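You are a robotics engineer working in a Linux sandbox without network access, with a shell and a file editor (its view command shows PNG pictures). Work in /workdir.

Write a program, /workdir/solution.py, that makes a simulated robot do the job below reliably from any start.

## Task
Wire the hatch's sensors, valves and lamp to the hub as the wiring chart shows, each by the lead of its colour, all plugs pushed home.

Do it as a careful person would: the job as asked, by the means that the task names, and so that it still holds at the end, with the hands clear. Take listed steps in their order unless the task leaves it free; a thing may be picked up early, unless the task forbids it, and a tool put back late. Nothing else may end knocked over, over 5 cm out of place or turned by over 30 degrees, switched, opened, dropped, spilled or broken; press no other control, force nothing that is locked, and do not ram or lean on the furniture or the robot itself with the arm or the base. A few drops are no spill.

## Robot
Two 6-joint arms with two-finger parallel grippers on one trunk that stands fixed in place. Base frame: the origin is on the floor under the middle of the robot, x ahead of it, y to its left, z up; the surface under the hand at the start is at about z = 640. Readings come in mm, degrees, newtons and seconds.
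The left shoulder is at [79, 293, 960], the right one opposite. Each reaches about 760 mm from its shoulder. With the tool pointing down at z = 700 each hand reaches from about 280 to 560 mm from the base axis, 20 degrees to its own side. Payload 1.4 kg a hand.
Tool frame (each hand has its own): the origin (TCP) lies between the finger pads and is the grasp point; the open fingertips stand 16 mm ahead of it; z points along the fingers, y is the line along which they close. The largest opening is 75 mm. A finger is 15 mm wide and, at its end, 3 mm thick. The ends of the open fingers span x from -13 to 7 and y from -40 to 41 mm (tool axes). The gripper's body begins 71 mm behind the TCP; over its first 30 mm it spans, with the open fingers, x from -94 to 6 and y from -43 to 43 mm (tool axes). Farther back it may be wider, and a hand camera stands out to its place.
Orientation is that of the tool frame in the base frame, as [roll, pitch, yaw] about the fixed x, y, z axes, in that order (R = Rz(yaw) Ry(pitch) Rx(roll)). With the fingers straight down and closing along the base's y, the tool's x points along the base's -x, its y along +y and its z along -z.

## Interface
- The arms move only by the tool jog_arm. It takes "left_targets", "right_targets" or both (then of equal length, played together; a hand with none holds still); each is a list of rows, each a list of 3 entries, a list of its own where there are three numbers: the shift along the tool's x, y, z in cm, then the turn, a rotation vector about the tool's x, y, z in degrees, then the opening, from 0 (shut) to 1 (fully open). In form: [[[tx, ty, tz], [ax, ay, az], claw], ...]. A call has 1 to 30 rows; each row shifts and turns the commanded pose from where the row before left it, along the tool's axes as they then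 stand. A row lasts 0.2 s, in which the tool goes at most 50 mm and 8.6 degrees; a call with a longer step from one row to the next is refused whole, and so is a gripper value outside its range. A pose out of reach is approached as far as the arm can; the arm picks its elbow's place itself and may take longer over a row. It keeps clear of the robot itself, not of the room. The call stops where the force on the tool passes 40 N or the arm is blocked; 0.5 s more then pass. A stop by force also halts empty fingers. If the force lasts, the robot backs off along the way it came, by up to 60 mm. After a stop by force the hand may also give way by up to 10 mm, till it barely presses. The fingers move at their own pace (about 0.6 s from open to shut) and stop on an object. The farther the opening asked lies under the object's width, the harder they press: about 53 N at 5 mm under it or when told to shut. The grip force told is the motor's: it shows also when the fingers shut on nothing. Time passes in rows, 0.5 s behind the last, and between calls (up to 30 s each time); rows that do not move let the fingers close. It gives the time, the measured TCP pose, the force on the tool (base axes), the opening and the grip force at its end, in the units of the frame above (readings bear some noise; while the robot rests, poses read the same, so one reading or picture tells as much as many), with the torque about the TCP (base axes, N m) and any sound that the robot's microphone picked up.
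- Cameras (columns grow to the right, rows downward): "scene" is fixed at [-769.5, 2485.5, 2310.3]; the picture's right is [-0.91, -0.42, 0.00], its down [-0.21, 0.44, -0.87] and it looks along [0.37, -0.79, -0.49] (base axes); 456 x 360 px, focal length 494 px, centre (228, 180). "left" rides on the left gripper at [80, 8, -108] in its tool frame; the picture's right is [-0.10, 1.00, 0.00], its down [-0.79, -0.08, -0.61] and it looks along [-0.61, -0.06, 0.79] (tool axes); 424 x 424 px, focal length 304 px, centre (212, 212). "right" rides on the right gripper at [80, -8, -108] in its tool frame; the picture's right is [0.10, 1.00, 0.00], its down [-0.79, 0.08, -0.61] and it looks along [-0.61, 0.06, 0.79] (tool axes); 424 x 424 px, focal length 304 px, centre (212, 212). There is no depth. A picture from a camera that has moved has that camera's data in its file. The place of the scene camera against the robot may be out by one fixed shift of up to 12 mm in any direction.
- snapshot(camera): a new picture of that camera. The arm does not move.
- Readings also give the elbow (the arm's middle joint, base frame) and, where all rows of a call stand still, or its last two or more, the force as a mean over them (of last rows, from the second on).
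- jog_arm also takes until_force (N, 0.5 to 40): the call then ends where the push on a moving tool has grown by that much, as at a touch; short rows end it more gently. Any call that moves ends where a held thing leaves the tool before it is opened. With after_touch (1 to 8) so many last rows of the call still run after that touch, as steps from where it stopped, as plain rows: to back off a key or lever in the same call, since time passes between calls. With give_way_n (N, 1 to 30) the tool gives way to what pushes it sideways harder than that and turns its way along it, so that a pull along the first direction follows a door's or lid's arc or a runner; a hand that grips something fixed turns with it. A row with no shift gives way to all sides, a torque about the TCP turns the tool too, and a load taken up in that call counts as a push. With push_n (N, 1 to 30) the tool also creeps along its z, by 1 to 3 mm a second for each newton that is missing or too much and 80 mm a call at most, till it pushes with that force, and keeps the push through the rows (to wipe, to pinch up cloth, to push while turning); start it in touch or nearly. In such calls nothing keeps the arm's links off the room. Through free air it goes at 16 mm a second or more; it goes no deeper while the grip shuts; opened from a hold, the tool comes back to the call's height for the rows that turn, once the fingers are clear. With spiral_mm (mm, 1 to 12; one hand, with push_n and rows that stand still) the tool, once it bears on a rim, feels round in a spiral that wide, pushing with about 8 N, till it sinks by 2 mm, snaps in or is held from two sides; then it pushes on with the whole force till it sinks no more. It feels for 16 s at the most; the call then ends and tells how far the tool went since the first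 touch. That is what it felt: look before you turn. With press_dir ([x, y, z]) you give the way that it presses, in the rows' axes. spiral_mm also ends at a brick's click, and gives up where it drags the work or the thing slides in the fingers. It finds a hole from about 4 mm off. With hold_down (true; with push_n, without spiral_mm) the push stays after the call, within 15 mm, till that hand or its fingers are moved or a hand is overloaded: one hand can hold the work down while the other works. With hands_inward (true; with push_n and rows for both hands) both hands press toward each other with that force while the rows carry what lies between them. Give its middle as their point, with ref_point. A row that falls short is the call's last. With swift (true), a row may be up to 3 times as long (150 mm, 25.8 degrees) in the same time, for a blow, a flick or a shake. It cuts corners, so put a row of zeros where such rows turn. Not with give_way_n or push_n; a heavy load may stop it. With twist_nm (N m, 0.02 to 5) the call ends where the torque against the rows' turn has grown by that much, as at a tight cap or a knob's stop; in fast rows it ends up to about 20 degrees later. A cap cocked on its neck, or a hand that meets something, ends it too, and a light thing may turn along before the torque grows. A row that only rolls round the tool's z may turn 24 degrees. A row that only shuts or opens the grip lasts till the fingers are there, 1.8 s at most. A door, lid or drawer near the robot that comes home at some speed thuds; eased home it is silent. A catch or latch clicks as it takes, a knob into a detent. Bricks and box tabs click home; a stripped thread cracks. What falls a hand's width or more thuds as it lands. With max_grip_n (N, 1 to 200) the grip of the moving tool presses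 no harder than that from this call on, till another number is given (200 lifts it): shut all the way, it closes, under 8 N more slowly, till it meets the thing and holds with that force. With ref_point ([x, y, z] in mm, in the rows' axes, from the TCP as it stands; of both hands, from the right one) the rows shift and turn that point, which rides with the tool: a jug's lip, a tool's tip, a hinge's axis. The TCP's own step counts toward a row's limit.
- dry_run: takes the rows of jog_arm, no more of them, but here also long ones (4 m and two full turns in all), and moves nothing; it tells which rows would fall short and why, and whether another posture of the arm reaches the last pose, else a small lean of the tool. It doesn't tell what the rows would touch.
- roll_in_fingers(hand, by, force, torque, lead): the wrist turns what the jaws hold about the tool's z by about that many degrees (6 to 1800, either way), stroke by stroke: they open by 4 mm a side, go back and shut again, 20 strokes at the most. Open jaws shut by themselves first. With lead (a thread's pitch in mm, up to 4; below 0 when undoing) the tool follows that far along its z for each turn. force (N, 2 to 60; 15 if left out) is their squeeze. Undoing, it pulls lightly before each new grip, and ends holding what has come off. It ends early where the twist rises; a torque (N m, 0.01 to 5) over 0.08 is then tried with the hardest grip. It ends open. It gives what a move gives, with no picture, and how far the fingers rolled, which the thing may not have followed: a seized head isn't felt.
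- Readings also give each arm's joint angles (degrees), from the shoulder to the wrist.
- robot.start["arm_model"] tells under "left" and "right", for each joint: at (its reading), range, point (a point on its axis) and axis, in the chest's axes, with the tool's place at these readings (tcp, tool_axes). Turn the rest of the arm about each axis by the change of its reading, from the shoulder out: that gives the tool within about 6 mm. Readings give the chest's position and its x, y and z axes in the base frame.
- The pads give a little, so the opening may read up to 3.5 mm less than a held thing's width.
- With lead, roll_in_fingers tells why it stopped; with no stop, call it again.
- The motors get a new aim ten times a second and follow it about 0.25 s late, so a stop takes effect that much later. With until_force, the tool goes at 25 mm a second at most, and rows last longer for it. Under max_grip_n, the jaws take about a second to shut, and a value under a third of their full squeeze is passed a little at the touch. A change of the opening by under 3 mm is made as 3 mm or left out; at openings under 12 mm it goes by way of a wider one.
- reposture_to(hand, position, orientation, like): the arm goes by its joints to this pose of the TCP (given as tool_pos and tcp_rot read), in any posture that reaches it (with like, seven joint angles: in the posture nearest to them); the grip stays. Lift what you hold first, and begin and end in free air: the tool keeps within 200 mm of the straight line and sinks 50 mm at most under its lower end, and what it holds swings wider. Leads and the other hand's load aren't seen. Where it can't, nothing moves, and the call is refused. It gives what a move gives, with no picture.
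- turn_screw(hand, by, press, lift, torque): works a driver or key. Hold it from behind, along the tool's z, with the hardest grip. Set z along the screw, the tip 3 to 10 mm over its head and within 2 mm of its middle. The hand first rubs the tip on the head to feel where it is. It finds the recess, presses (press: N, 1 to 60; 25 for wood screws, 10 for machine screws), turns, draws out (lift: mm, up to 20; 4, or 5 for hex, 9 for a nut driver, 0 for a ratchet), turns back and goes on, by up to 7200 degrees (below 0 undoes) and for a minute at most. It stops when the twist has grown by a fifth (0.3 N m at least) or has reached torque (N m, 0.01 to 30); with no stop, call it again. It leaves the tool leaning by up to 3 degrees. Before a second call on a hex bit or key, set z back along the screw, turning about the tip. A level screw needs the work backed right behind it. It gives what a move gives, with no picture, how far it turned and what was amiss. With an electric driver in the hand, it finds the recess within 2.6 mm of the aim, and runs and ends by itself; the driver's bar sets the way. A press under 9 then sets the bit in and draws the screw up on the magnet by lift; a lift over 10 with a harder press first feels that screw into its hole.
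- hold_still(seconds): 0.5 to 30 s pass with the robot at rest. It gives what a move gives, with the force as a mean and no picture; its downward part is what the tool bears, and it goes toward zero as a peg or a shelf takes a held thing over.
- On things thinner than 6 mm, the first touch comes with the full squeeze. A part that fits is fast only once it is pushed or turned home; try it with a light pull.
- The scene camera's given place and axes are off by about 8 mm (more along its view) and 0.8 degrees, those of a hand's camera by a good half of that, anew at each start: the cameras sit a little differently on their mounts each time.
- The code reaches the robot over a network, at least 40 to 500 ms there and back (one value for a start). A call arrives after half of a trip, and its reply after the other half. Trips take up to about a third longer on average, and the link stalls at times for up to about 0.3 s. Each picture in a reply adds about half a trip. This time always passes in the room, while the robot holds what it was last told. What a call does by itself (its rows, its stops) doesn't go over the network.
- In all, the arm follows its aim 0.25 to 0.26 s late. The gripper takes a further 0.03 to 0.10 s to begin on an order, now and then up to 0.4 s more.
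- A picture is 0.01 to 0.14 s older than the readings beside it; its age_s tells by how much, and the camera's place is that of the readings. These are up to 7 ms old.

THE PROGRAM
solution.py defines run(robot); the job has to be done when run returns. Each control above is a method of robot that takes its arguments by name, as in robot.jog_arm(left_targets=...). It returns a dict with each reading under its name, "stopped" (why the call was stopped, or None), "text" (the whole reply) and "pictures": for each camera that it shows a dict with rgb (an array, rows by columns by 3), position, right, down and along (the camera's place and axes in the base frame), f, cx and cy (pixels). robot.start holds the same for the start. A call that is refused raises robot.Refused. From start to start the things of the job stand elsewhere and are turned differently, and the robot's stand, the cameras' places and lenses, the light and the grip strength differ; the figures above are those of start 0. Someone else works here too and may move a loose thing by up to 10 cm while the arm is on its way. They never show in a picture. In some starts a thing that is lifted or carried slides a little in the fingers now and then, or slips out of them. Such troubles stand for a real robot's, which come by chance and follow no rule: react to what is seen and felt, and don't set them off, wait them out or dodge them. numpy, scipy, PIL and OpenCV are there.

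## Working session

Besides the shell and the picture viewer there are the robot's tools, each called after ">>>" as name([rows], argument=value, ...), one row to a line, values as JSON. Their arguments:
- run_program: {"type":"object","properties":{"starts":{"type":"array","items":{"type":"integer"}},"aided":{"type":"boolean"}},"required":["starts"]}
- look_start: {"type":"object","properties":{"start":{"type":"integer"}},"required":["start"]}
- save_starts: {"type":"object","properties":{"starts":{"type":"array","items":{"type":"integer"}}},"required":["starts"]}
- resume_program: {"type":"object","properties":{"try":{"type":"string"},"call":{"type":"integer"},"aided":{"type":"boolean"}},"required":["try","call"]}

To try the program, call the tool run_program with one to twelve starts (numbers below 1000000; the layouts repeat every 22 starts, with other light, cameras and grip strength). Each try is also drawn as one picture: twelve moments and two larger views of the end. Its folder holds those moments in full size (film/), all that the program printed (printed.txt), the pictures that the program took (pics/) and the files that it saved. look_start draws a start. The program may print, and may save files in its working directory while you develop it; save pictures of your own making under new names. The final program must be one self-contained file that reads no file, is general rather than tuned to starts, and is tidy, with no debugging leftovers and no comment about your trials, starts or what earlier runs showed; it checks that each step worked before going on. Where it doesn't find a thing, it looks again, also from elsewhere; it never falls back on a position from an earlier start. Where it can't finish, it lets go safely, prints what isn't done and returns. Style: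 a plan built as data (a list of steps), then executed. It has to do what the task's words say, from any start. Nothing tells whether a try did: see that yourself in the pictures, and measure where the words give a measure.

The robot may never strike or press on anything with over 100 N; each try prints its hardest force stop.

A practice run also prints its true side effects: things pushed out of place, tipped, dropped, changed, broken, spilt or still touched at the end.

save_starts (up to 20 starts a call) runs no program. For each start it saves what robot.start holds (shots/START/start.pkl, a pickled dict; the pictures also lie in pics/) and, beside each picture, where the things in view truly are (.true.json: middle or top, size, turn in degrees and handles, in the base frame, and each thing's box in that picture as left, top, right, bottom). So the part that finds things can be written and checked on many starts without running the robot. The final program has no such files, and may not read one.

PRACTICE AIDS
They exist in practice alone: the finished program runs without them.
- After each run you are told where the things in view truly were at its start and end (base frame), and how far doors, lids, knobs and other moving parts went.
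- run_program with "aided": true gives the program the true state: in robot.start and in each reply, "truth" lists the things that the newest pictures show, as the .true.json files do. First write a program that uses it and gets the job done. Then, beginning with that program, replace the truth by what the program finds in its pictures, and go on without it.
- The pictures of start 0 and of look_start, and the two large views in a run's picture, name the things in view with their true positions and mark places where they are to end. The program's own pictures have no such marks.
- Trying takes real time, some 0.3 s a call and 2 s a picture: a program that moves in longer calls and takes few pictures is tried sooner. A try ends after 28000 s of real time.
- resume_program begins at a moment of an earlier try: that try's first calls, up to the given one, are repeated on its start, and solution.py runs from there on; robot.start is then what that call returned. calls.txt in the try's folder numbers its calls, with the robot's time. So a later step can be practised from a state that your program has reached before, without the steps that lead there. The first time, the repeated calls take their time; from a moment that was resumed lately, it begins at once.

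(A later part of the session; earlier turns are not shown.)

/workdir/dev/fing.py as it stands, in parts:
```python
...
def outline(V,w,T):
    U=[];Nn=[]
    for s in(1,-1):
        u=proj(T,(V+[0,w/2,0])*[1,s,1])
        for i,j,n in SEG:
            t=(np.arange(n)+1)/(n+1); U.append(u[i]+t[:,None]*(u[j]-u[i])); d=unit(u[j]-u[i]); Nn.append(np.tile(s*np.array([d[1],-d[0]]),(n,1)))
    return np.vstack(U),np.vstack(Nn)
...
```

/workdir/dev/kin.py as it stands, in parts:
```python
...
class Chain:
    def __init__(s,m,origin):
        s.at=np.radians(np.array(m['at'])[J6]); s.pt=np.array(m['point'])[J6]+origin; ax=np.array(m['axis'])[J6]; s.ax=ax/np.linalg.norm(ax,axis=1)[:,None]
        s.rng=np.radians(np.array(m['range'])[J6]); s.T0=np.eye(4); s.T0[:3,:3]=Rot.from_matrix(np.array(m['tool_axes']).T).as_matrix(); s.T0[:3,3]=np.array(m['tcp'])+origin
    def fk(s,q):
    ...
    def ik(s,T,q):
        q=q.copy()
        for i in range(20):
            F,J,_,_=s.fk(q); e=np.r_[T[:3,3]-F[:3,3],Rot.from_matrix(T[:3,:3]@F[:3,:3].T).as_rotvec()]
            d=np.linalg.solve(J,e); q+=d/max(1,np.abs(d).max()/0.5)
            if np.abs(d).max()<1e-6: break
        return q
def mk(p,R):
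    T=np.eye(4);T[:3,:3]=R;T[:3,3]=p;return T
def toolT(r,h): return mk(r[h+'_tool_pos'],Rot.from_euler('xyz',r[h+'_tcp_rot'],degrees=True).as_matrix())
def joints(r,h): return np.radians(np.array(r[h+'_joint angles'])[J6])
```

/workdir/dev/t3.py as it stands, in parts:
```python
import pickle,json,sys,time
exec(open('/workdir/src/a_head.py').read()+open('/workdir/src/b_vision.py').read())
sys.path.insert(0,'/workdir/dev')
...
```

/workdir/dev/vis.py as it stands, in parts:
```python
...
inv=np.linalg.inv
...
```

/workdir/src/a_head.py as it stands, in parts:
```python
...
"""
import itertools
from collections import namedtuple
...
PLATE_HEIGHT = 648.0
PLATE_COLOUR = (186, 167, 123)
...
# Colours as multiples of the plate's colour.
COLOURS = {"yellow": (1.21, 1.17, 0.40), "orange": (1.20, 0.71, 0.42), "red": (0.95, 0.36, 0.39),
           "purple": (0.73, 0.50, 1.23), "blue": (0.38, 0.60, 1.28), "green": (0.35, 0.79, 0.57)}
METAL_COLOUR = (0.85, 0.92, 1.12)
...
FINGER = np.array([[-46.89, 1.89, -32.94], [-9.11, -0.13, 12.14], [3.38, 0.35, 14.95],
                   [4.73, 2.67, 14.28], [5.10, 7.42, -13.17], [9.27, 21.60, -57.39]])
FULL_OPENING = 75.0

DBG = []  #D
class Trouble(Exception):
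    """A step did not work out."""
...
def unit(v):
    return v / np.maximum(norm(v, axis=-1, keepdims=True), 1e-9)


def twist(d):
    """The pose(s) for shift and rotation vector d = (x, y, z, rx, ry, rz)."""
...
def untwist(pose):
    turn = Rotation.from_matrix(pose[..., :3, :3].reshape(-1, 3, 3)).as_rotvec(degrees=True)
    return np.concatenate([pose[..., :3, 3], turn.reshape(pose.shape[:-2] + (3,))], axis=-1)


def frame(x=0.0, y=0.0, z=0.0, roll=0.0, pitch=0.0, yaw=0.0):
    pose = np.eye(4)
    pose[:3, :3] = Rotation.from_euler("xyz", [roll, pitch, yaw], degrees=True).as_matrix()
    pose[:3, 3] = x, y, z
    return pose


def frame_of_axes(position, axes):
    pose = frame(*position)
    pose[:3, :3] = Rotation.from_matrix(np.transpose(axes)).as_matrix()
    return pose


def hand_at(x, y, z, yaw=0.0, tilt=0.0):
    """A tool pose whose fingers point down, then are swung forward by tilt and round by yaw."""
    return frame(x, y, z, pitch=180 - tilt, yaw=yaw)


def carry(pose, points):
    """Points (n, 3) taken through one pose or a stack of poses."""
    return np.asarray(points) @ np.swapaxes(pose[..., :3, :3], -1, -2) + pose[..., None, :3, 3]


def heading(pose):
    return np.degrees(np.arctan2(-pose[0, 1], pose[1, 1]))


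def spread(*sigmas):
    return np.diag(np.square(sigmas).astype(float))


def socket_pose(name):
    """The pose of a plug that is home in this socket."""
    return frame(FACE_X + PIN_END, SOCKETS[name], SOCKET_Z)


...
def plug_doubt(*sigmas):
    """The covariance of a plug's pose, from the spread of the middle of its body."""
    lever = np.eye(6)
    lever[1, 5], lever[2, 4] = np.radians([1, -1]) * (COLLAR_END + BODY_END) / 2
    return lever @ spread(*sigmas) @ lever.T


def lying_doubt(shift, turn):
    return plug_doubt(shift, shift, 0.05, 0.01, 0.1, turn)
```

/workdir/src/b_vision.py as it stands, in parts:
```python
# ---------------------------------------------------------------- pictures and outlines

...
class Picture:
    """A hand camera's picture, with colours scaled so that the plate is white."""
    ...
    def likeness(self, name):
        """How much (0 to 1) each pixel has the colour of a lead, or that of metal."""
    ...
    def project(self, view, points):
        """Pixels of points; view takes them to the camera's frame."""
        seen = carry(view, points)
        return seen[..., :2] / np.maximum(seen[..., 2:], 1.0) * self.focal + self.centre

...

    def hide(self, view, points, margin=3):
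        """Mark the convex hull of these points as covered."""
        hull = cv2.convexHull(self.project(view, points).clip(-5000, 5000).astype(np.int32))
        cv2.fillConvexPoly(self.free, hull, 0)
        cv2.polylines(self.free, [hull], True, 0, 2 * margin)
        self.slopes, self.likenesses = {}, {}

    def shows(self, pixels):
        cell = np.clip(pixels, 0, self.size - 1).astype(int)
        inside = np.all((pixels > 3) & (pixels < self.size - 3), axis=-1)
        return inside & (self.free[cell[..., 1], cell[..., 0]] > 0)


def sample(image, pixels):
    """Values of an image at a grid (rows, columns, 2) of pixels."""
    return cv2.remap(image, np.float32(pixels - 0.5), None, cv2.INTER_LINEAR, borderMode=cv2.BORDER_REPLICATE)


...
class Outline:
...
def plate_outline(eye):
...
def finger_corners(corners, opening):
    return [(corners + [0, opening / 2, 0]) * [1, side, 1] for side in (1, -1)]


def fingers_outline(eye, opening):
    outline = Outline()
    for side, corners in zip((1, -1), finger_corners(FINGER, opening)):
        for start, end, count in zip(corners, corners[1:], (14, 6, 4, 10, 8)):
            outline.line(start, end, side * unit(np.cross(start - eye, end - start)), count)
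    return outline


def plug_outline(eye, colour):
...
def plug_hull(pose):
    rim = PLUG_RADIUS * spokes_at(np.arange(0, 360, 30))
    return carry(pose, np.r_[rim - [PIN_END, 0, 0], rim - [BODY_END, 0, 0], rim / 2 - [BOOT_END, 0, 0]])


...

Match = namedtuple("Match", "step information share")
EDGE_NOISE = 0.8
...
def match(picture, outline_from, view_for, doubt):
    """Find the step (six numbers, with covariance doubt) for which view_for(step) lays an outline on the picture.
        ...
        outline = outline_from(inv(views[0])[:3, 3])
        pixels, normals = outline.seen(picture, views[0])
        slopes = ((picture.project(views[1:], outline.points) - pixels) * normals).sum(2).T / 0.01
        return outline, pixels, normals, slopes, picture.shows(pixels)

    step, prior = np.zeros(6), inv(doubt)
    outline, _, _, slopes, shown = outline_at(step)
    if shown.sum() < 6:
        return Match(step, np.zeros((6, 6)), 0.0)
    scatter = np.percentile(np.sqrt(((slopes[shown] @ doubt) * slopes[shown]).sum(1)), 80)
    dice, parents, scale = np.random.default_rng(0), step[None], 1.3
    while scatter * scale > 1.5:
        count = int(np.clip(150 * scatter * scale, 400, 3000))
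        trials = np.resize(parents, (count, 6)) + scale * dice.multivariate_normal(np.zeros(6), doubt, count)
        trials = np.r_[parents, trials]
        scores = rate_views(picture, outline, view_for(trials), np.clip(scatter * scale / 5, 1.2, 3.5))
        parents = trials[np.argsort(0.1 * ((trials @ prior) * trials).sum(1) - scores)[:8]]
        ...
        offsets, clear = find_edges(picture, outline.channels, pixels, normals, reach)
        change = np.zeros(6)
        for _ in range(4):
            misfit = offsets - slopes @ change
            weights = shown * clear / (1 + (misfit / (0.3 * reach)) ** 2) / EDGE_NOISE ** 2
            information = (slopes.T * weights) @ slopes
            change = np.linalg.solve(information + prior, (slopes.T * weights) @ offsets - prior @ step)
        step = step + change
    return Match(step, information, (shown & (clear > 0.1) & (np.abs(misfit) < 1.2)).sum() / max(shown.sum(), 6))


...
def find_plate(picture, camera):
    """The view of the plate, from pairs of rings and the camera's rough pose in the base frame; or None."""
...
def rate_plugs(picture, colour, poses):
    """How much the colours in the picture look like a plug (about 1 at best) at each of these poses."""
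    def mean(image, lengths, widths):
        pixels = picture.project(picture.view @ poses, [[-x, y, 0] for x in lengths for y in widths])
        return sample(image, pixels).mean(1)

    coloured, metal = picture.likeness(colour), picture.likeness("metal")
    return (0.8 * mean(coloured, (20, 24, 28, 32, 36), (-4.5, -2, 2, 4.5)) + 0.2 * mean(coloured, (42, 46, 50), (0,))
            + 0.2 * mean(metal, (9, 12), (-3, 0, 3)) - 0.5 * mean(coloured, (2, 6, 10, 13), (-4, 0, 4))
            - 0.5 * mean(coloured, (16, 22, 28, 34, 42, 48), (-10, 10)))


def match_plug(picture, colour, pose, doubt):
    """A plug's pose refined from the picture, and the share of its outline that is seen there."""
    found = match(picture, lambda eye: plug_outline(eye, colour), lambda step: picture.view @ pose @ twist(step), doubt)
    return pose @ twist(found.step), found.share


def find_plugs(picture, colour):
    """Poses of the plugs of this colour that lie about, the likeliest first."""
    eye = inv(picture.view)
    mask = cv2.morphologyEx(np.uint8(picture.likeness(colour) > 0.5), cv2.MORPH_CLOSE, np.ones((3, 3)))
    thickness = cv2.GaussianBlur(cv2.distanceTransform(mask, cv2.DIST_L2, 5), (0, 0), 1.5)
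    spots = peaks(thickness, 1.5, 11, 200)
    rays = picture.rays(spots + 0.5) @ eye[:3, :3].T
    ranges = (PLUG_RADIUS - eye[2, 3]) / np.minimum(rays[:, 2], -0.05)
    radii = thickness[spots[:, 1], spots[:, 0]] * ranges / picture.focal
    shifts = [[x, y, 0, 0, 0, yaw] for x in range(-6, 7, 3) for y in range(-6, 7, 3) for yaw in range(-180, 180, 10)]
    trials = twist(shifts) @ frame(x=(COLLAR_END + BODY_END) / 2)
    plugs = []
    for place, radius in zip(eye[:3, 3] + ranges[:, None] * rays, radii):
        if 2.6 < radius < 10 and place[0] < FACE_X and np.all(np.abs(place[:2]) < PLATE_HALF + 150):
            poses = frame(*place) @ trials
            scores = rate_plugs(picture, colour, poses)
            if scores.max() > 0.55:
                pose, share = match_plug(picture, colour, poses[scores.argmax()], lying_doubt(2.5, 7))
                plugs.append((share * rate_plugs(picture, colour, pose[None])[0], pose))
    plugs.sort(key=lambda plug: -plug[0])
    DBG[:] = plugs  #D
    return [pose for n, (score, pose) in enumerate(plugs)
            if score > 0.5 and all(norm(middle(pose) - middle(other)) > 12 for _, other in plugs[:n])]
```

View /workdir/dev/v.png

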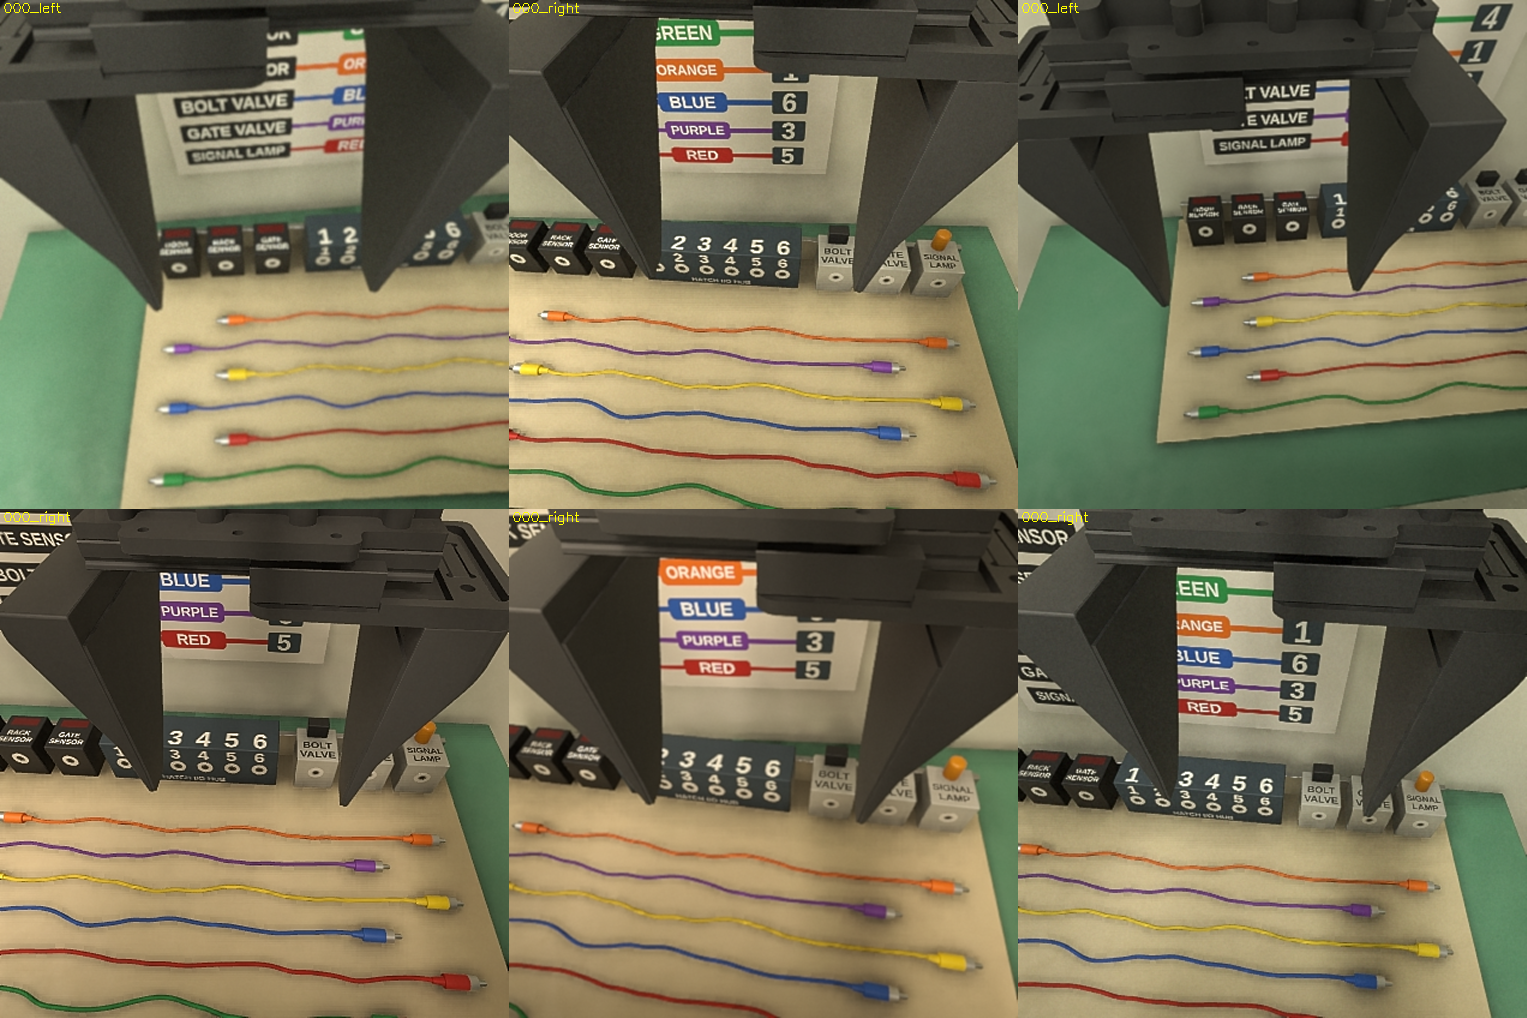

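```bash
cd /workdir; python - <<'E'
s=open('src/b_vision.py').read()
i=s.index('    def mean(image, lengths, widths):'); j=s.index('def match_plug')
s=s[:i]+'''    def mean(image, lengths, widths):
        points = [tips - length * axes + width * across for length in lengths for width in widths]
        pixels = picture.project(picture.view, np.stack(points, axis=1))
        return (sample(image, pixels) * picture.shows(pixels)).mean(1)

    tips, axes = poses[:, :3, 3], poses[:, :3, 0]
    across = unit(np.cross(axes, tips - inv(picture.view)[:3, 3]))
    coloured, metal = picture.likeness(colour), picture.likeness("metal")
    return (0.8 * mean(coloured, (20, 24, 28, 32, 36), (-4.8, -3, 3, 4.8)) + 0.2 * mean(coloured, (42, 46, 50), (0,))
            + 0.2 * mean(metal, (9, 12), (-3, 0, 3)) + 0.5 * mean(1 - coloured, (2, 6, 10, 13), (-4, 0, 4))
            + 0.5 * mean(1 - coloured, (16, 22, 28, 34, 44, 50), (-9.5, 9.5)) - 1.2)


'''+s[j:]
s=s.replace("if scores.max() > 0.55:","if scores.max() > 0.4:").replace("if score > 0.5 and all","if score > 0.45 and all")
open('src/b_vision.py','w').write(s)
s=open('src/a_head.py').read()
s=s.replace('''{"yellow": (1.21, 1.17, 0.40), "orange": (1.20, 0.71, 0.42), "red": (0.95, 0.36, 0.39),
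           "purple": (0.73, 0.50, 1.23), "blue": (0.38, 0.60, 1.28), "green": (0.35, 0.79, 0.57)}''','''{"yellow": (1.22, 1.18, 0.37), "orange": (1.21, 0.70, 0.37), "red": (0.95, 0.33, 0.34),
           "purple": (0.70, 0.46, 1.20), "blue": (0.35, 0.57, 1.26), "green": (0.33, 0.76, 0.53)}''')
open('src/a_head.py','w').write(s)
E
python dev/t3.py | tail -22
python - <<'E'
import pickle,numpy as np,sys
sys.path.insert(0,'/workdir/dev')
from kin import *
np.set_printoptions(precision=2,suppress=True,linewidth=200,sign=' ',floatmode='fixed')
Tp,L=pickle.load(open('/workdir/runs/003_start1/log.pkl','rb'))
h='left';C=Chain(L[0]['arm_model'][h],np.array(L[0]['chest position']))
prev=None
for r in L:
    if 'cmd' in r:
        q=C.ik(toolT(r,h),joints(r,h)); a=C.ik(mk(*r['cmd'][h]),q)
        if prev is not None: print(np.degrees(q).round(),'d',np.degrees(a-prev),'lag',np.degrees(a-q), r[h+'_ft_force'])
        prev=a
print(r['text'] if 'text' in r else '')
E
```

```text
6 left 0.2 blue1 [-1.3 -1.5 -0. ] 0.64 True
10 right 0.2 orange-1 [-2.2  2.   2.6] 0.55 False
222 [[-2.04 -1.55 -0.9   0.76  0.75  0.8   0.92]
 [-1.57 -0.59 -0.47  0.89  0.94  1.02  1.21]
 [-1.29 -0.13 -0.22  0.95  1.2   1.3   1.61]
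 [-0.92  0.6  -0.02  0.97  1.34  1.47  1.88]
 [-0.11  1.55  0.3   0.99  1.45  1.58  2.05]]
yellow [1.22 1.18 0.37] [0.09 0.1  0.08]
orange [1.21 0.7  0.37] [0.09 0.08 0.08]
red [0.95 0.33 0.34] [0.07 0.05 0.06]
purple [0.7  0.46 1.2 ] [0.08 0.06 0.14]
blue [0.35 0.57 1.26] [0.05 0.07 0.14]
green [0.33 0.76 0.53] [0.05 0.07 0.06]
[  27.00   28.00  124.00   10.00   90.00    1.00] d [  2.68  -4.71  29.84 -45.14  -0.03 -22.31] lag [ 0.16  0.11 -0.15 -0.56 -0.42 -0.61] [1.8, 0.2, -2.0]
[ 27.00  33.00 123.00  -6.00  88.00  -4.00] d [ -0.43   5.99  -0.09 -15.78  -2.73  -4.70] lag [-0.03  0.28 -0.11 -0.63 -0.56 -0.36] [-3.0, 1.1, 2.4]
[ 19.00  37.00 124.00 -10.00  98.00  14.00] d [-8.02  3.35  0.83 -3.27 10.90 19.13] lag [-0.01  0.31  0.05 -0.49  0.33  0.65] [-2.3, 1.6, 1.8]
[  8.00  42.00 119.00 -11.00  94.00   6.00] d [-10.32   6.00  -4.81  -2.08  -5.08  -9.03] lag [-0.04  0.47 -0.04 -0.80 -0.69 -0.58] [-3.2, 0.2, 2.2]
[ 14.00  38.00 113.00  15.00  83.00 -26.00] d [  6.21  -5.00  -5.92  27.43  -9.96 -32.17] lag [ 0.13 -0.09 -0.11  0.26 -0.36 -0.56] [0.2, -0.8, -1.7]
[  22.00   38.00  112.00   17.00  106.00   53.00] d [ 7.86  0.64 -1.17  2.14 23.21 80.36] lag [-0.09  0.19 -0.14  0.34  0.28  0.58] [-3.7, 1.9, 1.4]
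[  24.00   52.00   95.00   38.00  114.00  102.00] d [  1.46  13.22 -17.19  21.08   8.14  49.31] lag [ 0.08  0.23 -0.03  0.41  0.49  0.76] [-3.1, 1.6, 1.4]
[  25.00   31.00  138.00   18.00  114.00  103.00] d [  1.16 -21.41  42.41 -20.48  -0.11   1.26] lag [ 0.44 -0.17 -0.16  0.00  0.48  0.71] [1.8, -0.9, -1.9]
[ 25.00  50.00 107.00  -5.00 102.00  20.00] d [  0.14  19.41 -30.65 -22.66 -13.10 -83.95] lag [ 0.03  0.25 -0.29  0.12 -0.34 -0.31] [-2.3, 1.6, 3.1]
[ 24.00  48.00  85.00  46.00  90.00  21.00] d [ -1.49  -1.35 -21.33  50.67 -11.24   1.32] lag [-0.01  0.26  0.14  0.18 -0.44  0.49] [-3.9, 1.0, 1.9]
[ 24.00  48.00  85.00  46.00  91.00  21.00] d [ 0.00  0.00  0.00 -0.00 -0.00  0.00] lag [-0.12  0.27  0.14  0.13 -0.53  0.37] [-2.9, 1.5, 1.2]
[ 17.00  48.00 113.00 -10.00  97.00  14.00] d [ -6.67  -0.22  27.34 -56.29   7.33  -8.58] lag [-0.08  0.29 -0.19 -0.45  0.25 -0.64] [1.1, -1.6, 1.1]
[ 17.00  48.00 113.00 -10.00  97.00  13.00] d [-0.28 -0.06  0.16 -0.13 -0.14 -0.25] lag [-0.11  0.19 -0.06 -0.30  0.13 -0.56] [-0.4, 0.4, 1.9]
[ 16.00  48.00 113.00 -10.00  97.00  13.00] d [-0.29 -0.06  0.15 -0.13 -0.14 -0.25] lag [ 0.01  0.18 -0.17 -0.31  0.02 -0.47] [1.7, -1.0, -0.4]
[ 16.00  48.00 113.00 -10.00  97.00  13.00] d [-0.29 -0.06  0.15 -0.12 -0.14 -0.25] lag [-0.06  0.07  0.00 -0.39 -0.02 -0.53] [1.0, -0.4, 1.6]
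[ 16.00  48.00 113.00 -10.00  97.00  13.00] d [ 0.29  0.06 -0.15  0.12  0.14  0.25] lag [ 0.01  0.17 -0.06 -0.43 -0.03 -0.39] [-1.1, -0.2, 0.8]
[ 17.00  48.00 113.00 -10.00  97.00  13.00] d [ 0.29  0.06 -0.15  0.13  0.14  0.25] lag [ 0.00  0.19 -0.13 -0.14  0.12 -0.19] [0.0, 0.5, 1.6]
[ 17.00  48.00 113.00 -10.00  97.00  13.00] d [ 0.28  0.06 -0.16  0.13  0.14  0.25] lag [ 0.03  0.25 -0.28 -0.01  0.28  0.10] [-0.6, -0.1, 1.2]
[ 17.00  48.00 113.00 -10.00  97.00  13.00] d [ 0.28  0.06 -0.16  0.13  0.14  0.25] lag [ 0.04  0.28 -0.36  0.04  0.28  0.28] [-2.1, 1.2, 1.7]
[ 17.00  48.00 113.00 -10.00  97.00  13.00] d [ 0.00 -0.37  0.06  0.31  0.00  0.00] lag [ 0.05 -0.02 -0.31  0.38  0.22  0.22] [-0.5, 0.6, 0.7]
[ 17.00  48.00 113.00 -10.00  97.00  13.00] d [ 0.00 -0.37  0.06  0.31  0.00  0.00] lag [ 0.07 -0.24 -0.03  0.45  0.30  0.25] [0.9, -0.1, -3.3]
[ 17.00  47.00 113.00 -10.00  97.00  13.00] d [ 0.00 -0.37  0.05  0.31  0.00  0.00] lag [ 0.04 -0.24 -0.05  0.56  0.26  0.24] [3.0, -0.8, -3.0]
[ 17.00  48.00 113.00 -10.00  97.00  13.00] d [ 0.00  0.37 -0.05 -0.31  0.00 -0.00] lag [ 0.05  0.03 -0.03  0.17  0.29  0.23] [-1.1, -0.4, -0.5]
[ 17.00  48.00 113.00 -10.00  97.00  13.00] d [-0.00  0.37 -0.06 -0.31 -0.00 -0.00] lag [ 0.04  0.32 -0.10 -0.03  0.33  0.31] [0.2, -0.3, 1.6]
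[ 17.00  48.00 113.00 -10.00  97.00  13.00] d [ 0.00  0.37 -0.06 -0.31  0.00  0.00] lag [ 0.04  0.41  0.05 -0.28  0.33  0.31] [-2.3, 0.1, 2.7]
[ 17.00  48.00 113.00 -10.00  97.00  13.00] d [ 0.00  0.37 -0.07 -0.30 -0.00  0.00] lag [ 0.03  0.33 -0.02 -0.44  0.30  0.26] [-0.7, 1.0, 2.2]
[ 17.00  49.00 112.00 -10.00  97.00  13.00] d [-0.08  0.23 -0.56  0.32 -0.04 -0.07] lag [ 0.02  0.28 -0.06 -0.17  0.20  0.19] [-1.8, 1.2, 1.8]
[ 17.00  49.00 112.00 -10.00  97.00  13.00] d [-0.08  0.23 -0.56  0.32 -0.04 -0.07] lag [-0.03  0.36 -0.13  0.11  0.16  0.10] [-2.5, 1.3, 2.7]
[ 17.00  49.00 111.00 -10.00  97.00  13.00] d [-0.07  0.23 -0.57  0.32 -0.04 -0.07] lag [ 0.03  0.27 -0.17  0.56  0.17  0.10] [-3.5, 0.4, 2.6]
[ 17.00  49.00 111.00 -10.00  97.00  13.00] d [ 0.07 -0.23  0.57 -0.32  0.04  0.07] lag [-0.02  0.03  0.04  0.19  0.23  0.18] [0.5, -0.6, 0.5]
[ 17.00  49.00 112.00 -10.00  97.00  13.00] d [ 0.08 -0.23  0.56 -0.32  0.04  0.07] lag [-0.01 -0.17  0.18 -0.15  0.28  0.22] [0.8, -0.2, -0.3]
[ 17.00  49.00 112.00 -10.00  97.00  13.00] d [ 0.08 -0.23  0.56 -0.32  0.04  0.07] lag [ 0.07 -0.33  0.36 -0.60  0.21  0.24] [2.2, -0.6, -1.2]
[ 17.00  49.00 113.00 -10.00  97.00  13.00] d [ 0.08 -0.23  0.56 -0.32  0.04  0.07] lag [ 0.10 -0.39  0.04 -0.32  0.25  0.25] [1.9, -0.7, -2.2]
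taken
```

```bash
cd /workdir; python - <<'E'
s=open('src/b_vision.py').read()
i=s.index('    def hide(self'); j=s.index('    def shows(self')
s=s[:i]+'''    def without(self, view, hulls):
        """A copy in which the convex hulls of these sets of points count as covered."""
        rest = copy.copy(self)
        rest.free, rest.slopes, rest.likenesses = self.free.copy(), {}, {}
        for points in hulls:
            if carry(view, points)[:, 2].min() > 1:
                hull = cv2.convexHull(self.project(view, points).clip(-5000, 5000).astype(np.int32))
                cv2.fillConvexPoly(rest.free, hull, 0)
                cv2.polylines(rest.free, [hull], True, 0, 5)
        return rest

'''+s[j:]
s=s.replace('''def fingers_outline(''','''def gripper_hulls(opening):
    bar = [[x, y, z] for x, z in ((9, -57), (-30, -110)) for y in (90, -90)]
    return finger_corners(np.r_[FINGER, [[-70, 0, -60], [9, 22, -64]]], opening) + [bar]


def fingers_outline(''')
open('src/b_vision.py','w').write(s)
s=open('src/a_head.py').read()
s=s.replace('import itertools','import copy\nimport itertools')
s=s.replace('''def heading(pose):
    return np.degrees(np.arctan2(-pose[0, 1], pose[1, 1]))
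''','''def heading(plug):
    return np.degrees(np.arctan2(plug[1, 0], plug[0, 0]))
''')
s=s.replace('''DBG = []  #D
''','''import os, time, pickle, traceback  #D
DBG = []  #D
np.set_printoptions(precision=1, suppress=True, linewidth=250, floatmode="fixed")  #D
T0 = time.time()  #D
def note(*a):  #D
    with open("log.txt", "a") as f: print("%4.0f" % (time.time() - T0), *["%.2f" % x if isinstance(x, (float, np.floating)) else x for x in a], file=f)  #D
def show(picture, *items):  #D
    a = getattr(picture, "canvas", None)  #D
    if a is None: a = picture.canvas = cv2.resize(np.ascontiguousarray((picture.rgb * PLATE_COLOUR).clip(0, 255).astype(np.uint8)[::-1, ::-1, ::-1]), None, fx=2, fy=2, interpolation=cv2.INTER_CUBIC)  #D
    for uv, col in items:  #D
        for u in uv:  #D
            if np.all(np.abs(u) < 2000): cv2.circle(a, tuple(int(x) for x in np.round(((424 - u) * 2 - 0.5) * 16)), 12, col, -1, cv2.LINE_AA, 4)  #D
    os.makedirs("ov", exist_ok=True); cv2.imwrite("ov/%03d.jpg" % picture.number, a, [1, 92])  #D
def show_plug(picture, colour, pose):  #D
    v = picture.view @ pose; show(picture, (picture.project(v, plug_outline(inv(v)[:3, 3], colour).points), (255, 255, 0)))  #D
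def eul(T): return np.r_[T[:3, 3], Rotation.from_matrix(T[:3, :3]).as_euler("xyz", degrees=True)]  #D
COUNT = [0, 0]  #D
''')
open('src/a_head.py','w').write(s)
E
cat > src/c_arm.py <<'E'


# ---------------------------------------------------------------- the arms

class Arm:
    """One arm: its kinematics, their calibration against the plate, its camera and its moves."""

    # How far off the model may be: six joint offsets, the sag of four joints, the plate's pose, the tool's seat.
    FIX_SPREAD = np.array([1, 1, 1, 6, 2, 3, 2, 2, 3, 3, 40, 30, 25, 0.3, 0.3, 5, 2, 2, 2, 0.6, 0.6, 0.6])
    PLAY = spread(0.8, 0.9, 0.8, 0.2, 0.2, 0.2)
    EASY_POSTURE = np.array([20.0, 40, 110, 0, 90, 0])

    def __init__(self, robot, side, filled):
        self.robot, self.side, self.filled = robot, side, filled
        self.sign = 1 if side == "left" else -1
        model = robot.start["arm_model"][side]
        moving = np.any(model["axis"], axis=1)
        chest = frame_of_axes(robot.start["chest position"], robot.start["chest axes"])
        self.zero, self.limits = np.array(model["at"])[moving], np.array(model["range"])[moving]
        self.pivots = carry(chest, model["point"])[moving]
        self.axes = unit(np.array(model["axis"])[moving]) @ chest[:3, :3].T
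        self.tool_at_zero = chest @ frame_of_axes(model["tcp"], model["tool_axes"])
        self.joints = self.zero
        self.read(robot.start)
        self.aim, self.claw = self.joints, FULL_OPENING
        self.plate, self.plate_colour = None, np.array(PLATE_COLOUR, float)
        self.fix, self.fix_doubt = np.zeros(len(self.FIX_SPREAD)), np.eye(len(self.FIX_SPREAD))
        self.sightings, self.misfit = [], np.eye(4)
        self.mount = self.told_mount = inv(self.told_pose) @ camera_pose(robot.start["pictures"][side])
        self.mount_doubt = spread(2.5, 2.5, 7, 0.5, 0.5, 0.5)
        self.mount_readings = []
        self.held = None

    # kinematics

    def chain(self, joints):
        """Tool poses in the base frame for joint angles (..., 6), and their Jacobians."""
        turns = twist(np.concatenate([np.zeros(joints.shape + (3,)), (joints - self.zero)[..., None] * self.axes], -1))
        turns[..., :3, 3] = self.pivots - np.einsum("...ij,...j->...i", turns[..., :3, :3], self.pivots)
        pose, pivots, axes = np.eye(4), [], []
        for n in range(6):
            pose = pose @ turns[..., n, :, :]
            pivots.append(pose[..., :3, :3] @ self.pivots[n] + pose[..., :3, 3])
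            axes.append(pose[..., :3, :3] @ self.axes[n])
        pose = pose @ self.tool_at_zero
        columns = [np.concatenate([np.radians(np.cross(axis, pose[..., :3, 3] - pivot)), axis], -1)
                   for pivot, axis in zip(pivots, axes)]
        return pose, np.stack(columns, -1)

    def model(self, joints, fix):
        """Where the tool truly is in the plate frame, by a calibration."""
        offsets, sag, plate, seat = np.split(fix * self.FIX_SPREAD, [6, 10, 16], axis=-1)
        bent = joints + offsets
        bent[..., 1:5] += sag * np.degrees(self.chain(joints)[1][..., 2, 1:5]) / 1000
        return twist(plate) @ inv(self.plate) @ self.chain(bent)[0] @ twist(seat)

    def tool_at(self, joints):
        return self.model(joints, self.fix) @ self.misfit

    @property
    def pose(self):
        return self.tool_at(self.joints)

    def solve(self, targets, joints, pose_at):
        """Joint angles that bring pose_at to the targets; NaN where there are none."""
        joints = np.broadcast_to(joints, targets.shape[:-2] + (6,))
        for _ in range(25):
            pose, jacobian = self.chain(joints)
            miss = untwist(inv(pose_at(joints)) @ targets)
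            if np.abs(miss).max() < 0.005:
                break
            miss = (miss.reshape(miss.shape[:-1] + (2, 3)) @ np.swapaxes(pose[..., :3, :3], -1, -2)).reshape(miss.shape)
            change = np.linalg.solve(jacobian + 1e-6 * np.eye(6), miss[..., None])[..., 0]
            joints = joints + change / np.maximum(1, np.abs(change).max(-1, keepdims=True) / 25)
        return np.where(np.abs(miss).max(-1, keepdims=True) < 0.1, (joints + 180) % 360 - 180, np.nan)

    def joints_for(self, poses):
        return self.solve(poses, self.EASY_POSTURE, self.tool_at)

    def joints_for_told(self, poses, near):
        return self.solve(poses, near, lambda joints: self.chain(joints)[0])

    def leeway(self, joints):
        """Degrees to the nearest joint limit, or to an elbow too straight to steer with."""
        room = np.minimum(joints - self.limits[:, 0] - [0, 0, 25, 0, 15, 0], self.limits[:, 1] - joints - [0, 0, 0, 0, 15, 0])
        return np.nan_to_num(room.min(-1), nan=-90)

    # readings and moves

    def read(self, reply):
        self.told_pose = frame(*reply[f"{self.side}_tool_pos"], *reply[f"{self.side}_tcp_rot"])
        self.joints = self.joints_for_told(self.told_pose, np.delete(reply[f"{self.side}_joint angles"], 2))
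        self.opening = reply[f"{self.side}_gripper_width"]
        self.force = np.array(reply.get(f"{self.side}_mean force", reply[f"{self.side}_ft_force"]))

    def route(self, goals, pace):
        """Aims, row by row: the tool runs straight from goal to goal and turns as the joints would turn it."""
        aims = [self.chain(self.aim)[0]]
        for start, goal in zip([self.aim, *goals], goals):
            trace = self.chain(np.linspace(start, goal, 11))[0]
            turn = 10 * norm(untwist(inv(trace[:-1]) @ trace[1:])[:, 3:], axis=1).max()
            count = int(max(norm(trace[-1, :3, 3] - trace[0, :3, 3]) / pace, turn / 8)) + 1
            leg = self.chain(np.linspace(start, goal, count + 1))[0]
            leg[:, :3, 3] = np.linspace(leg[0, :3, 3], leg[-1, :3, 3], count + 1)
            aims += list(leg[1:])
        return np.array(aims)

    def rows(self, aims):
        return [[list(step[:3] / 10), list(step[3:]), self.claw / FULL_OPENING]
                for step in untwist(inv(aims[:-1]) @ aims[1:])]

    def drive(self, goals, pace=40, rest=2, **options):
        """Go through these joint angles. Gives the reason if the move ends early."""
        aims = self.route(goals, pace)
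        rows = self.rows(np.concatenate([aims] + [aims[-1:]] * rest))
        for first in range(0, len(rows), 30):
            reply = self.robot.jog_arm(**{f"{self.side}_targets": rows[first:first + 30]}, **options)
            self.read(reply)
            COUNT[1] += 1; note("   jog", COUNT[1], self.side, len(rows), "t", reply["time_s"], "at", eul(self.pose @ frame(pitch=180)), "q", self.joints, "lag", 10 * (goals[-1] - self.joints), "F", self.force, "w", self.opening, reply[self.side + "_grasp_force"], reply["stopped"] or "", {k: v for k, v in reply.items() if not k.startswith(("left_", "right_", "chest", "head")) and k not in ("stopped", "text", "time_s", "pictures", "truth")} or "")  #D
            if reply["stopped"] or "out of reach" in reply["text"]:
                self.aim = self.joints
                return reply["stopped"] or "out of reach"
        self.aim = goals[-1]
        return None

    def move(self, *poses, fine=False, **options):
        """Take the tool through these poses. A fine move allows for the way that the joints trail their aim."""
        goals = self.joints_for(np.array(poses))
        if self.leeway(goals).min() < -10:
            raise Trouble(f"the {self.side} arm cannot reach that far")
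        reason = self.drive(goals + fine * (self.aim - self.joints), **options)
        if reason:
            raise Trouble(f"the {self.side} arm stopped: {reason}")

    def grip(self, opening):
        self.claw = opening
        self.drive([self.aim], rest=1)

    # pictures

    def snap(self):
        shot = self.robot.snapshot(camera=self.side)["pictures"][self.side]
        self.mount_readings.append(untwist(inv(self.told_pose @ self.told_mount) @ camera_pose(shot)))
        mount = self.told_mount @ twist(np.median(self.mount_readings, axis=0))
        self.joints = self.joints_for_told(camera_pose(shot) @ inv(mount), self.joints)
        picture = Picture(shot, self.plate_colour)
        COUNT[0] += 1; COUNT[1] += 1; picture.number = COUNT[0]  #D
        return picture

    def check_mount(self, picture):
        """Refine where the camera sits, from the fingers' outline."""
        found = match(picture, lambda eye: fingers_outline(eye, self.opening),
                      lambda step: inv(self.mount @ twist(step)), self.mount_doubt)
        if found.share > 0.5:
            self.mount = self.mount @ twist(found.step)
            self.mount_doubt = inv(inv(self.mount_doubt) + found.information / 4)
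        note("mount", self.side, found.step, found.share, untwist(inv(self.told_mount) @ self.mount))  #D

    def look(self, at_fingers=False):
        """Take a picture and learn from it where the hand is."""
        picture = self.snap()
        if at_fingers:
            self.check_mount(picture)
        in_hand = [] if self.held is None else [plug_hull(self.held)]
        clear = picture.without(inv(self.mount), gripper_hulls(self.opening) + in_hand)
        if self.plate is None or not self.match_plate(clear, self.model(self.joints, self.fix), self.doubt()):
            self.seek_plate(clear)
        picture.view = inv(self.pose @ self.mount)
        pixels = clear.project(picture.view, [[x, y, 0] for x in range(-160, 90, 10) for y in range(-320, 321, 10)])
        if clear.shows(pixels).sum() > 150:
            white = np.median(sample(picture.rgb, pixels[None, clear.shows(pixels)])[0], axis=0)
            picture.rgb, self.plate_colour = picture.rgb / white, self.plate_colour * white
        uv = picture.project(picture.view, plate_outline(inv(picture.view)[:3, 3]).points); show(picture, (uv[clear.shows(uv)], (0, 0, 255)), (picture.project(inv(self.mount), fingers_outline(self.mount[:3, 3], self.opening).points), (0, 255, 0)))  #D
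        pickle.dump(dict(side=self.side, view=picture.view, mount=self.mount, joints=self.joints, aim=self.aim, opening=self.opening, held=self.held, colour=self.plate_colour, filled=dict(self.filled), force=self.force), open("ov/%03d.pkl" % picture.number, "wb"))  #D
        return picture

    def fix_slopes(self, joints):
        """The model's poses, and how they change (in the tool frame) with each number of the calibration."""
        fixes = self.fix + 1e-3 * np.r_[np.zeros((1, len(self.fix))), np.eye(len(self.fix))]
        poses = self.model(joints[..., None, :], fixes)
        return poses[..., 0, :, :], np.swapaxes(untwist(inv(poses[..., :1, :, :]) @ poses[..., 1:, :, :]), -1, -2) / 1e-3

    def doubt(self):
        slopes = self.fix_slopes(self.joints)[1]
        return 1.5 * slopes @ self.fix_doubt @ slopes.T + self.PLAY

    def match_plate(self, picture, guess, doubt):
        """Calibrate the arm from the plate's outline near a guess of the tool's pose. False if it is not there."""
        picture = picture.without(inv(guess @ self.mount), [plug_hull(socket_pose(name)) for name in self.filled])
        found = match(picture, plate_outline, lambda step: inv(guess @ twist(step) @ self.mount), doubt)
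        note("  pic", picture.number, self.side, "step", found.step, "share", found.share, "n", found.count, "sd", np.sqrt(np.diag(doubt)), "->", np.sqrt(np.diag(inv(inv(doubt) + found.information))))  #D
        if found.share < 0.55:
            return found.count < 60
        pose = guess @ twist(found.step)
        weight = found.information @ inv(np.eye(6) + self.PLAY @ found.information)
        self.sightings.append((self.joints, pose, weight))
        self.calibrate()
        self.misfit = inv(self.model(self.joints, self.fix)) @ pose
        return True

    def seek_plate(self, picture):
        """Look for the plate anywhere in the picture, and begin the calibration anew."""
        view = find_plate(picture, self.told_pose @ self.mount)
        note("seek plate", view is not None)  #D
        if view is None:
            raise Trouble("the plate is not in sight")
        plate = self.told_pose @ self.mount @ view
        self.plate = frame(*plate[:2, 3], PLATE_HEIGHT, yaw=heading(plate))
        self.sightings, self.fix = [], 0 * self.fix
        self.match_plate(picture, inv(self.mount @ view), spread(2, 2, 2, 0.3, 0.3, 0.3))

    def calibrate(self):
        joints, seen, weights = map(np.array, zip(*self.sightings))
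        for _ in range(3):
            poses, slopes = self.fix_slopes(joints)
            misses = untwist(inv(poses) @ seen)
            trust = 1 / (1 + np.einsum("ni,nij,nj->n", misses, weights, misses) / 30)
            trust[-1] = 1
            pull = np.einsum("n,nia,nij->naj", trust, slopes, weights)
            self.fix_doubt = inv(np.eye(len(self.fix)) + np.einsum("naj,njb->ab", pull, slopes))
            self.fix = self.fix + self.fix_doubt @ (np.einsum("naj,nj->a", pull, misses) - self.fix)
E
python - <<'E'
s=open('/workdir/src/b_vision.py').read()
s=s.replace('"step information share"','"step information share count"').replace("return Match(step, np.zeros((6, 6)), 0.0)","return Match(step, np.zeros((6, 6)), 0.0, 0)")
s=s.replace("    return Match(step, information, (shown & (clear > 0.1) & (np.abs(misfit) < 1.2)).sum() / max(shown.sum(), 6))","    found = shown & (clear > 0.1) & (np.abs(misfit) < 1.2)\n    return Match(step, information, found.sum() / max(shown.sum(), 6), shown.sum())")
s=s.replace('''def sample(image''','''def camera_pose(shot):
    return frame_of_axes(shot["position"], [shot["right"], shot["down"], shot["along"]])


def sample(image''')
open('/workdir/src/b_vision.py','w').write(s)
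E
cat > src/x_test1.py <<'E'


def survey(arm):
    arm.look()
    y = np.clip((inv(arm.plate) @ [0, arm.sign * 230, 0, 1])[1], -250, 250)
    for n, (pose, claw) in enumerate([(hand_at(-70, y, 200, 0, -15), 75), (hand_at(-80, y, 130, 0, -15), 40), (hand_at(0, y, 100, -25*arm.sign, 30), 28), (hand_at(0, y, 80, 35*arm.sign, 20), 28)]):
        arm.claw = claw
        arm.move(pose)
        arm.look(at_fingers=n < 2)
    note("fix", arm.fix * arm.FIX_SPREAD)


def park(arm):
    arm.drive([arm.joints_for_told(hand_at(300, arm.sign * 420, 900), arm.EASY_POSTURE)], rest=0)


GRASP = hand_at(-35, 0, 9.7, 0, 30)


def run(robot):
    filled = {}
    arms = [Arm(robot, side, filled) for side in ("left", "right")]
    for arm in arms:
        survey(arm)
        park(arm)
    for arm, colour, socket in ((arms[0], "purple", "rack sensor"), (arms[1], "orange", "gate valve")):
      try:
        arm.move(hand_at(-20, arm.sign * 220, 170, 0, -10))
        pic = arm.look()
        plugs = find_plugs(pic, colour)
        note("plugs", [eul(p) for p in plugs])
        plug = plugs[0]
        for height in (45, 14):
            arm.move(frame(z=height) @ plug @ GRASP, fine=height < 40)
            pic = arm.look()
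            plug, share = match_plug(pic, colour, plug, lying_doubt(3, 4))
            show_plug(pic, colour, plug)
            note("plug", eul(plug), share)
        arm.move(plug @ GRASP, fine=True, pace=8)
        pic = arm.look()
        plug, share = match_plug(pic, colour, plug, lying_doubt(2, 3))
        show_plug(pic, colour, plug)
        note("plug", eul(plug), share, "hand in plug", eul(inv(plug) @ arm.pose @ inv(GRASP)))
        arm.grip(0)
        arm.held = inv(GRASP)
        def check():
            pic = arm.look()
            p, share = match_plug(pic, colour, arm.pose @ arm.held, plug_doubt(2, 1, 1.0, 0.01, 2, 2))
            show_plug(pic, colour, p)
            arm.held = inv(arm.pose) @ p
            note("held", eul(GRASP @ arm.held), share, "vs socket", eul(inv(socket_pose(socket)) @ p))
        check()
        arm.move(frame(z=70) @ arm.pose, pace=20)
        check()
        S = socket_pose(socket)
        arm.move(S @ frame(x=-60, z=40) @ inv(arm.held), S @ frame(x=-45) @ inv(arm.held), S @ frame(x=-33) @ inv(arm.held), pace=25)
        check()
        for x in (-20, -12):
            arm.move(S @ frame(x=x) @ inv(arm.held), fine=True, pace=5)
            check()
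        lag = arm.aim - arm.joints
        goals = arm.joints_for(np.array([S @ frame(x=x) @ inv(arm.held) for x in range(-9, 25, 3)])) + lag
        keep = list(arm.sightings)
        for g in goals:
            if arm.drive([g], pace=2): break
            check()
            if abs(arm.force[0]) > 28: break
        arm.drive([arm.joints], pace=4)
        check()
        arm.grip(26)
        check()
        arm.held = None
        filled[socket] = colour
        arm.move(frame(x=-5, z=40) @ arm.pose, pace=10)
        pic = arm.look()
        p, share = match_plug(pic, colour, S, plug_doubt(3, 1, 1.0, 0.01, 2, 2))
        show_plug(pic, colour, p)
        note("seated", eul(inv(S) @ p), share)
        arm.move(frame(x=-40, z=60) @ arm.pose)
        park(arm)
      except Exception:
        note(traceback.format_exc())
E
cat > build.sh <<'E'
#!/bin/sh
# usage: build.sh last_part
cd /workdir; cat src/a_head.py src/b_vision.py src/c_arm.py "$@" > solution.py; python -m py_compile solution.py
E
chmod +x build.sh; ./build.sh src/x_test1.py
cat > dev/fake.py <<'E'
import pickle,sys,os
os.makedirs('/tmp/fk',exist_ok=True); os.chdir('/tmp/fk')
exec(open('/workdir/solution.py').read())
class R:
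    start=pickle.load(open('/workdir/shots/1/start.pkl','rb'))
    def snapshot(s,camera): return {'pictures':s.start['pictures']}
    def jog_arm(s,**k): print(len(list(k.values())[0])); return s.start
if os.path.exists('log.txt'): os.remove('log.txt')
a=Arm(R(),'left',{}); t=time.time(); a.look(); print(time.time()-t); t=time.time(); a.look(True);print(time.time()-t); print(a.fix*a.FIX_SPREAD)
t=time.time();a.move(hand_at(0,200,100,80,30));print(time.time()-t); print(a.aim)
print(open('log.txt').read())
E
python dev/fake.py
```

```text
1.0753612518310547
0.11877608299255371
[ -0.0   0.5   0.3   6.6  -1.3   0.4  -0.6  -0.3   0.0   0.1  61.4 -26.6 -11.5   0.0   0.1  -0.6  -0.2  -0.1   0.1   0.0   0.2  -0.0]
13
0.010358333587646484
[ 31.0  39.0 104.9  38.7 120.1 110.3]
   1 seek plate True
   1   pic 1 left step [-0.1 -0.1 -0.0 -0.0  0.0 -0.0] share 0.86 n 311 sd [2.0 2.0 2.0 0.3 0.3 0.3] -> [1.1 1.0 0.7 0.1 0.2 0.1]
   1 mount left [ 3.4  0.9 12.4 -0.5  0.3  0.0] 0.85 [ 3.4  0.9 12.4 -0.5  0.3  0.0]
   1   pic 2 left step [ 5.8 -1.2 -7.9  0.4  0.9  0.4] share 0.94 n 293 sd [2.8 2.2 2.0 0.4 0.5 0.3] -> [1.8 1.2 1.1 0.1 0.3 0.1]
   1    jog 3 left 13 t 0.00 at [-92.5 178.6 354.4   1.4   5.1   2.9] q [29.8 14.3 81.1 81.8 90.4 29.2] lag [  11.8  247.3  238.7 -431.2  297.7  810.5] F [-0.4 -0.3 -0.4] w 74.90 0.10  {'arm_model': {'left': {'at': [29.79, 14.26, 0.0, 81.04, 81.81, 90.41, 29.26], 'range': [[-148.0, 173.0], [-88.0, 118.0], [0.0, 0.0], [2.0, 175.0], [-88.0, 88.0], [2.0, 178.0], [-118.0, 118.0]], 'point': [[60.0, 300.0, -40.9], [77.3, 290.0, 0.0], [77.3, 290.0, 0.0], [133.8, 257.7, 255.9], [350.3, 133.8, 293.0], [387.8, 112.3, 221.1], [355.2, 131.3, 183.8]], 'axis': [[0.0, 0.0, -1.0], [0.4968, 0.8679, 0.0], [0.0, 0.0, 0.0], [0.4968, 0.8679, 0.0], [0.4968, 0.8679, 0.0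], [0.8668, -0.4962, 0.0504], [-0.0473, 0.0188, 0.9987]], 'slides': [False, False, False, False, False, False, False], 'tcp': [317.5, 129.2, 50.9], 'tool_axes': [[-0.9988, 0.0085, -0.0475], [0.0094, 0.9998, -0.0184], [0.0473, -0.0188, -0.9987]]}, 'right': {'at': [32.17, 17.67, 0.0, 84.21, 77.8, 89.55, 31.69], 'range': [[-148.0, 173.0], [-88.0, 118.0], [0.0, 0.0], [2.0, 175.0], [-88.0, 88.0], [2.0, 178.0], [-118.0, 118.0]], 'point': [[60.0, -300.0, -40.9], [76.9, -289.3, 0.0], [76.9, -289.3, 0.0], [144.8, -246.7, 251.5], [358.2, -112.4, 259.8], [392.0, -91.2, 186.0], [358.6, -111.9, 150.5]], 'axis': [[0.0, 0.0, 1.0], [-0.5324, 0.8465, 0.0], [0.0, 0.0, 0.0], [-0.5324, 0.8465, 0.0], [-0.5324, 0.8465, 0.0], [-0.8465, -0.5324, -0.0056], [0.0006, 0.0097, -1.0]], 'slides': [False, False, False, False, False, False, False], 'tcp': [314.6, -111.0, 19.5], 'tool_axes': [[-1.0, -0.0084, -0.0007], [-0.0084, 0.9999, 0.0097], [0.0006, 0.0097, -1.0]]}}}
```

```bash
cd /workdir; python - <<'E'
s=open('src/c_arm.py').read()
s=s.replace("40, 30, 25, 0.3, 0.3, 5,","150, 150, 15, 0.3, 0.3, 10,")
s=s.replace("self.sightings.append((self.joints, pose, weight))","self.sightings.append((self.joints, pose @ self.mount, weight))")
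s=s.replace("joints, seen, weights = map","joints, cameras, weights = map").replace("untwist(inv(poses) @ seen)","untwist(inv(poses) @ cameras @ inv(self.mount))")
s=s.replace('"pictures", "truth")','"pictures", "truth", "arm_model")')
open('src/c_arm.py','w').write(s)
s=open('src/x_test1.py').read()
s=s.replace("def survey(arm):\n    arm.look()","def survey(arm):\n    arm.look(True)")
open('src/x_test1.py','w').write(s)
E
./build.sh src/x_test1.py; python dev/fake.py | cut -c1-250
```

```text
1.0381574630737305
0.10395288467407227
[ -0.0   0.4   0.4   6.9  -1.2  -0.1  -0.5  -0.3   0.0   0.1  62.3 -28.6  -8.9  -0.0   0.0   0.0  -0.0  -0.0   0.2   0.1   0.1   0.0]
13
0.010385990142822266
[ 31.0  39.8 104.0  38.3 120.0 110.3]
   1 seek plate True
   1   pic 1 left step [-0.1 -0.1 -0.0 -0.0  0.0 -0.0] share 0.86 n 311 sd [2.0 2.0 2.0 0.3 0.3 0.3] -> [1.1 1.0 0.7 0.1 0.2 0.1]
   1 mount left [ 3.4  0.9 12.4 -0.5  0.3  0.0] 0.85 [ 3.4  0.9 12.4 -0.5  0.3  0.0]
   1   pic 2 left step [ 6.0 -1.1 -7.8  0.4  0.8  0.5] share 0.94 n 292 sd [2.8 2.2 2.0 0.4 0.5 0.3] -> [1.8 1.2 1.1 0.1 0.3 0.1]
   1    jog 3 left 13 t 0.00 at [-92.3 178.5 354.5   1.4   5.1   2.9] q [29.8 14.3 81.1 81.8 90.4 29.2] lag [  12.1  255.6  229.9 -434.8  296.7  810.3] F [-0.4 -0.3 -0.4] w 74.90 0.10  
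```

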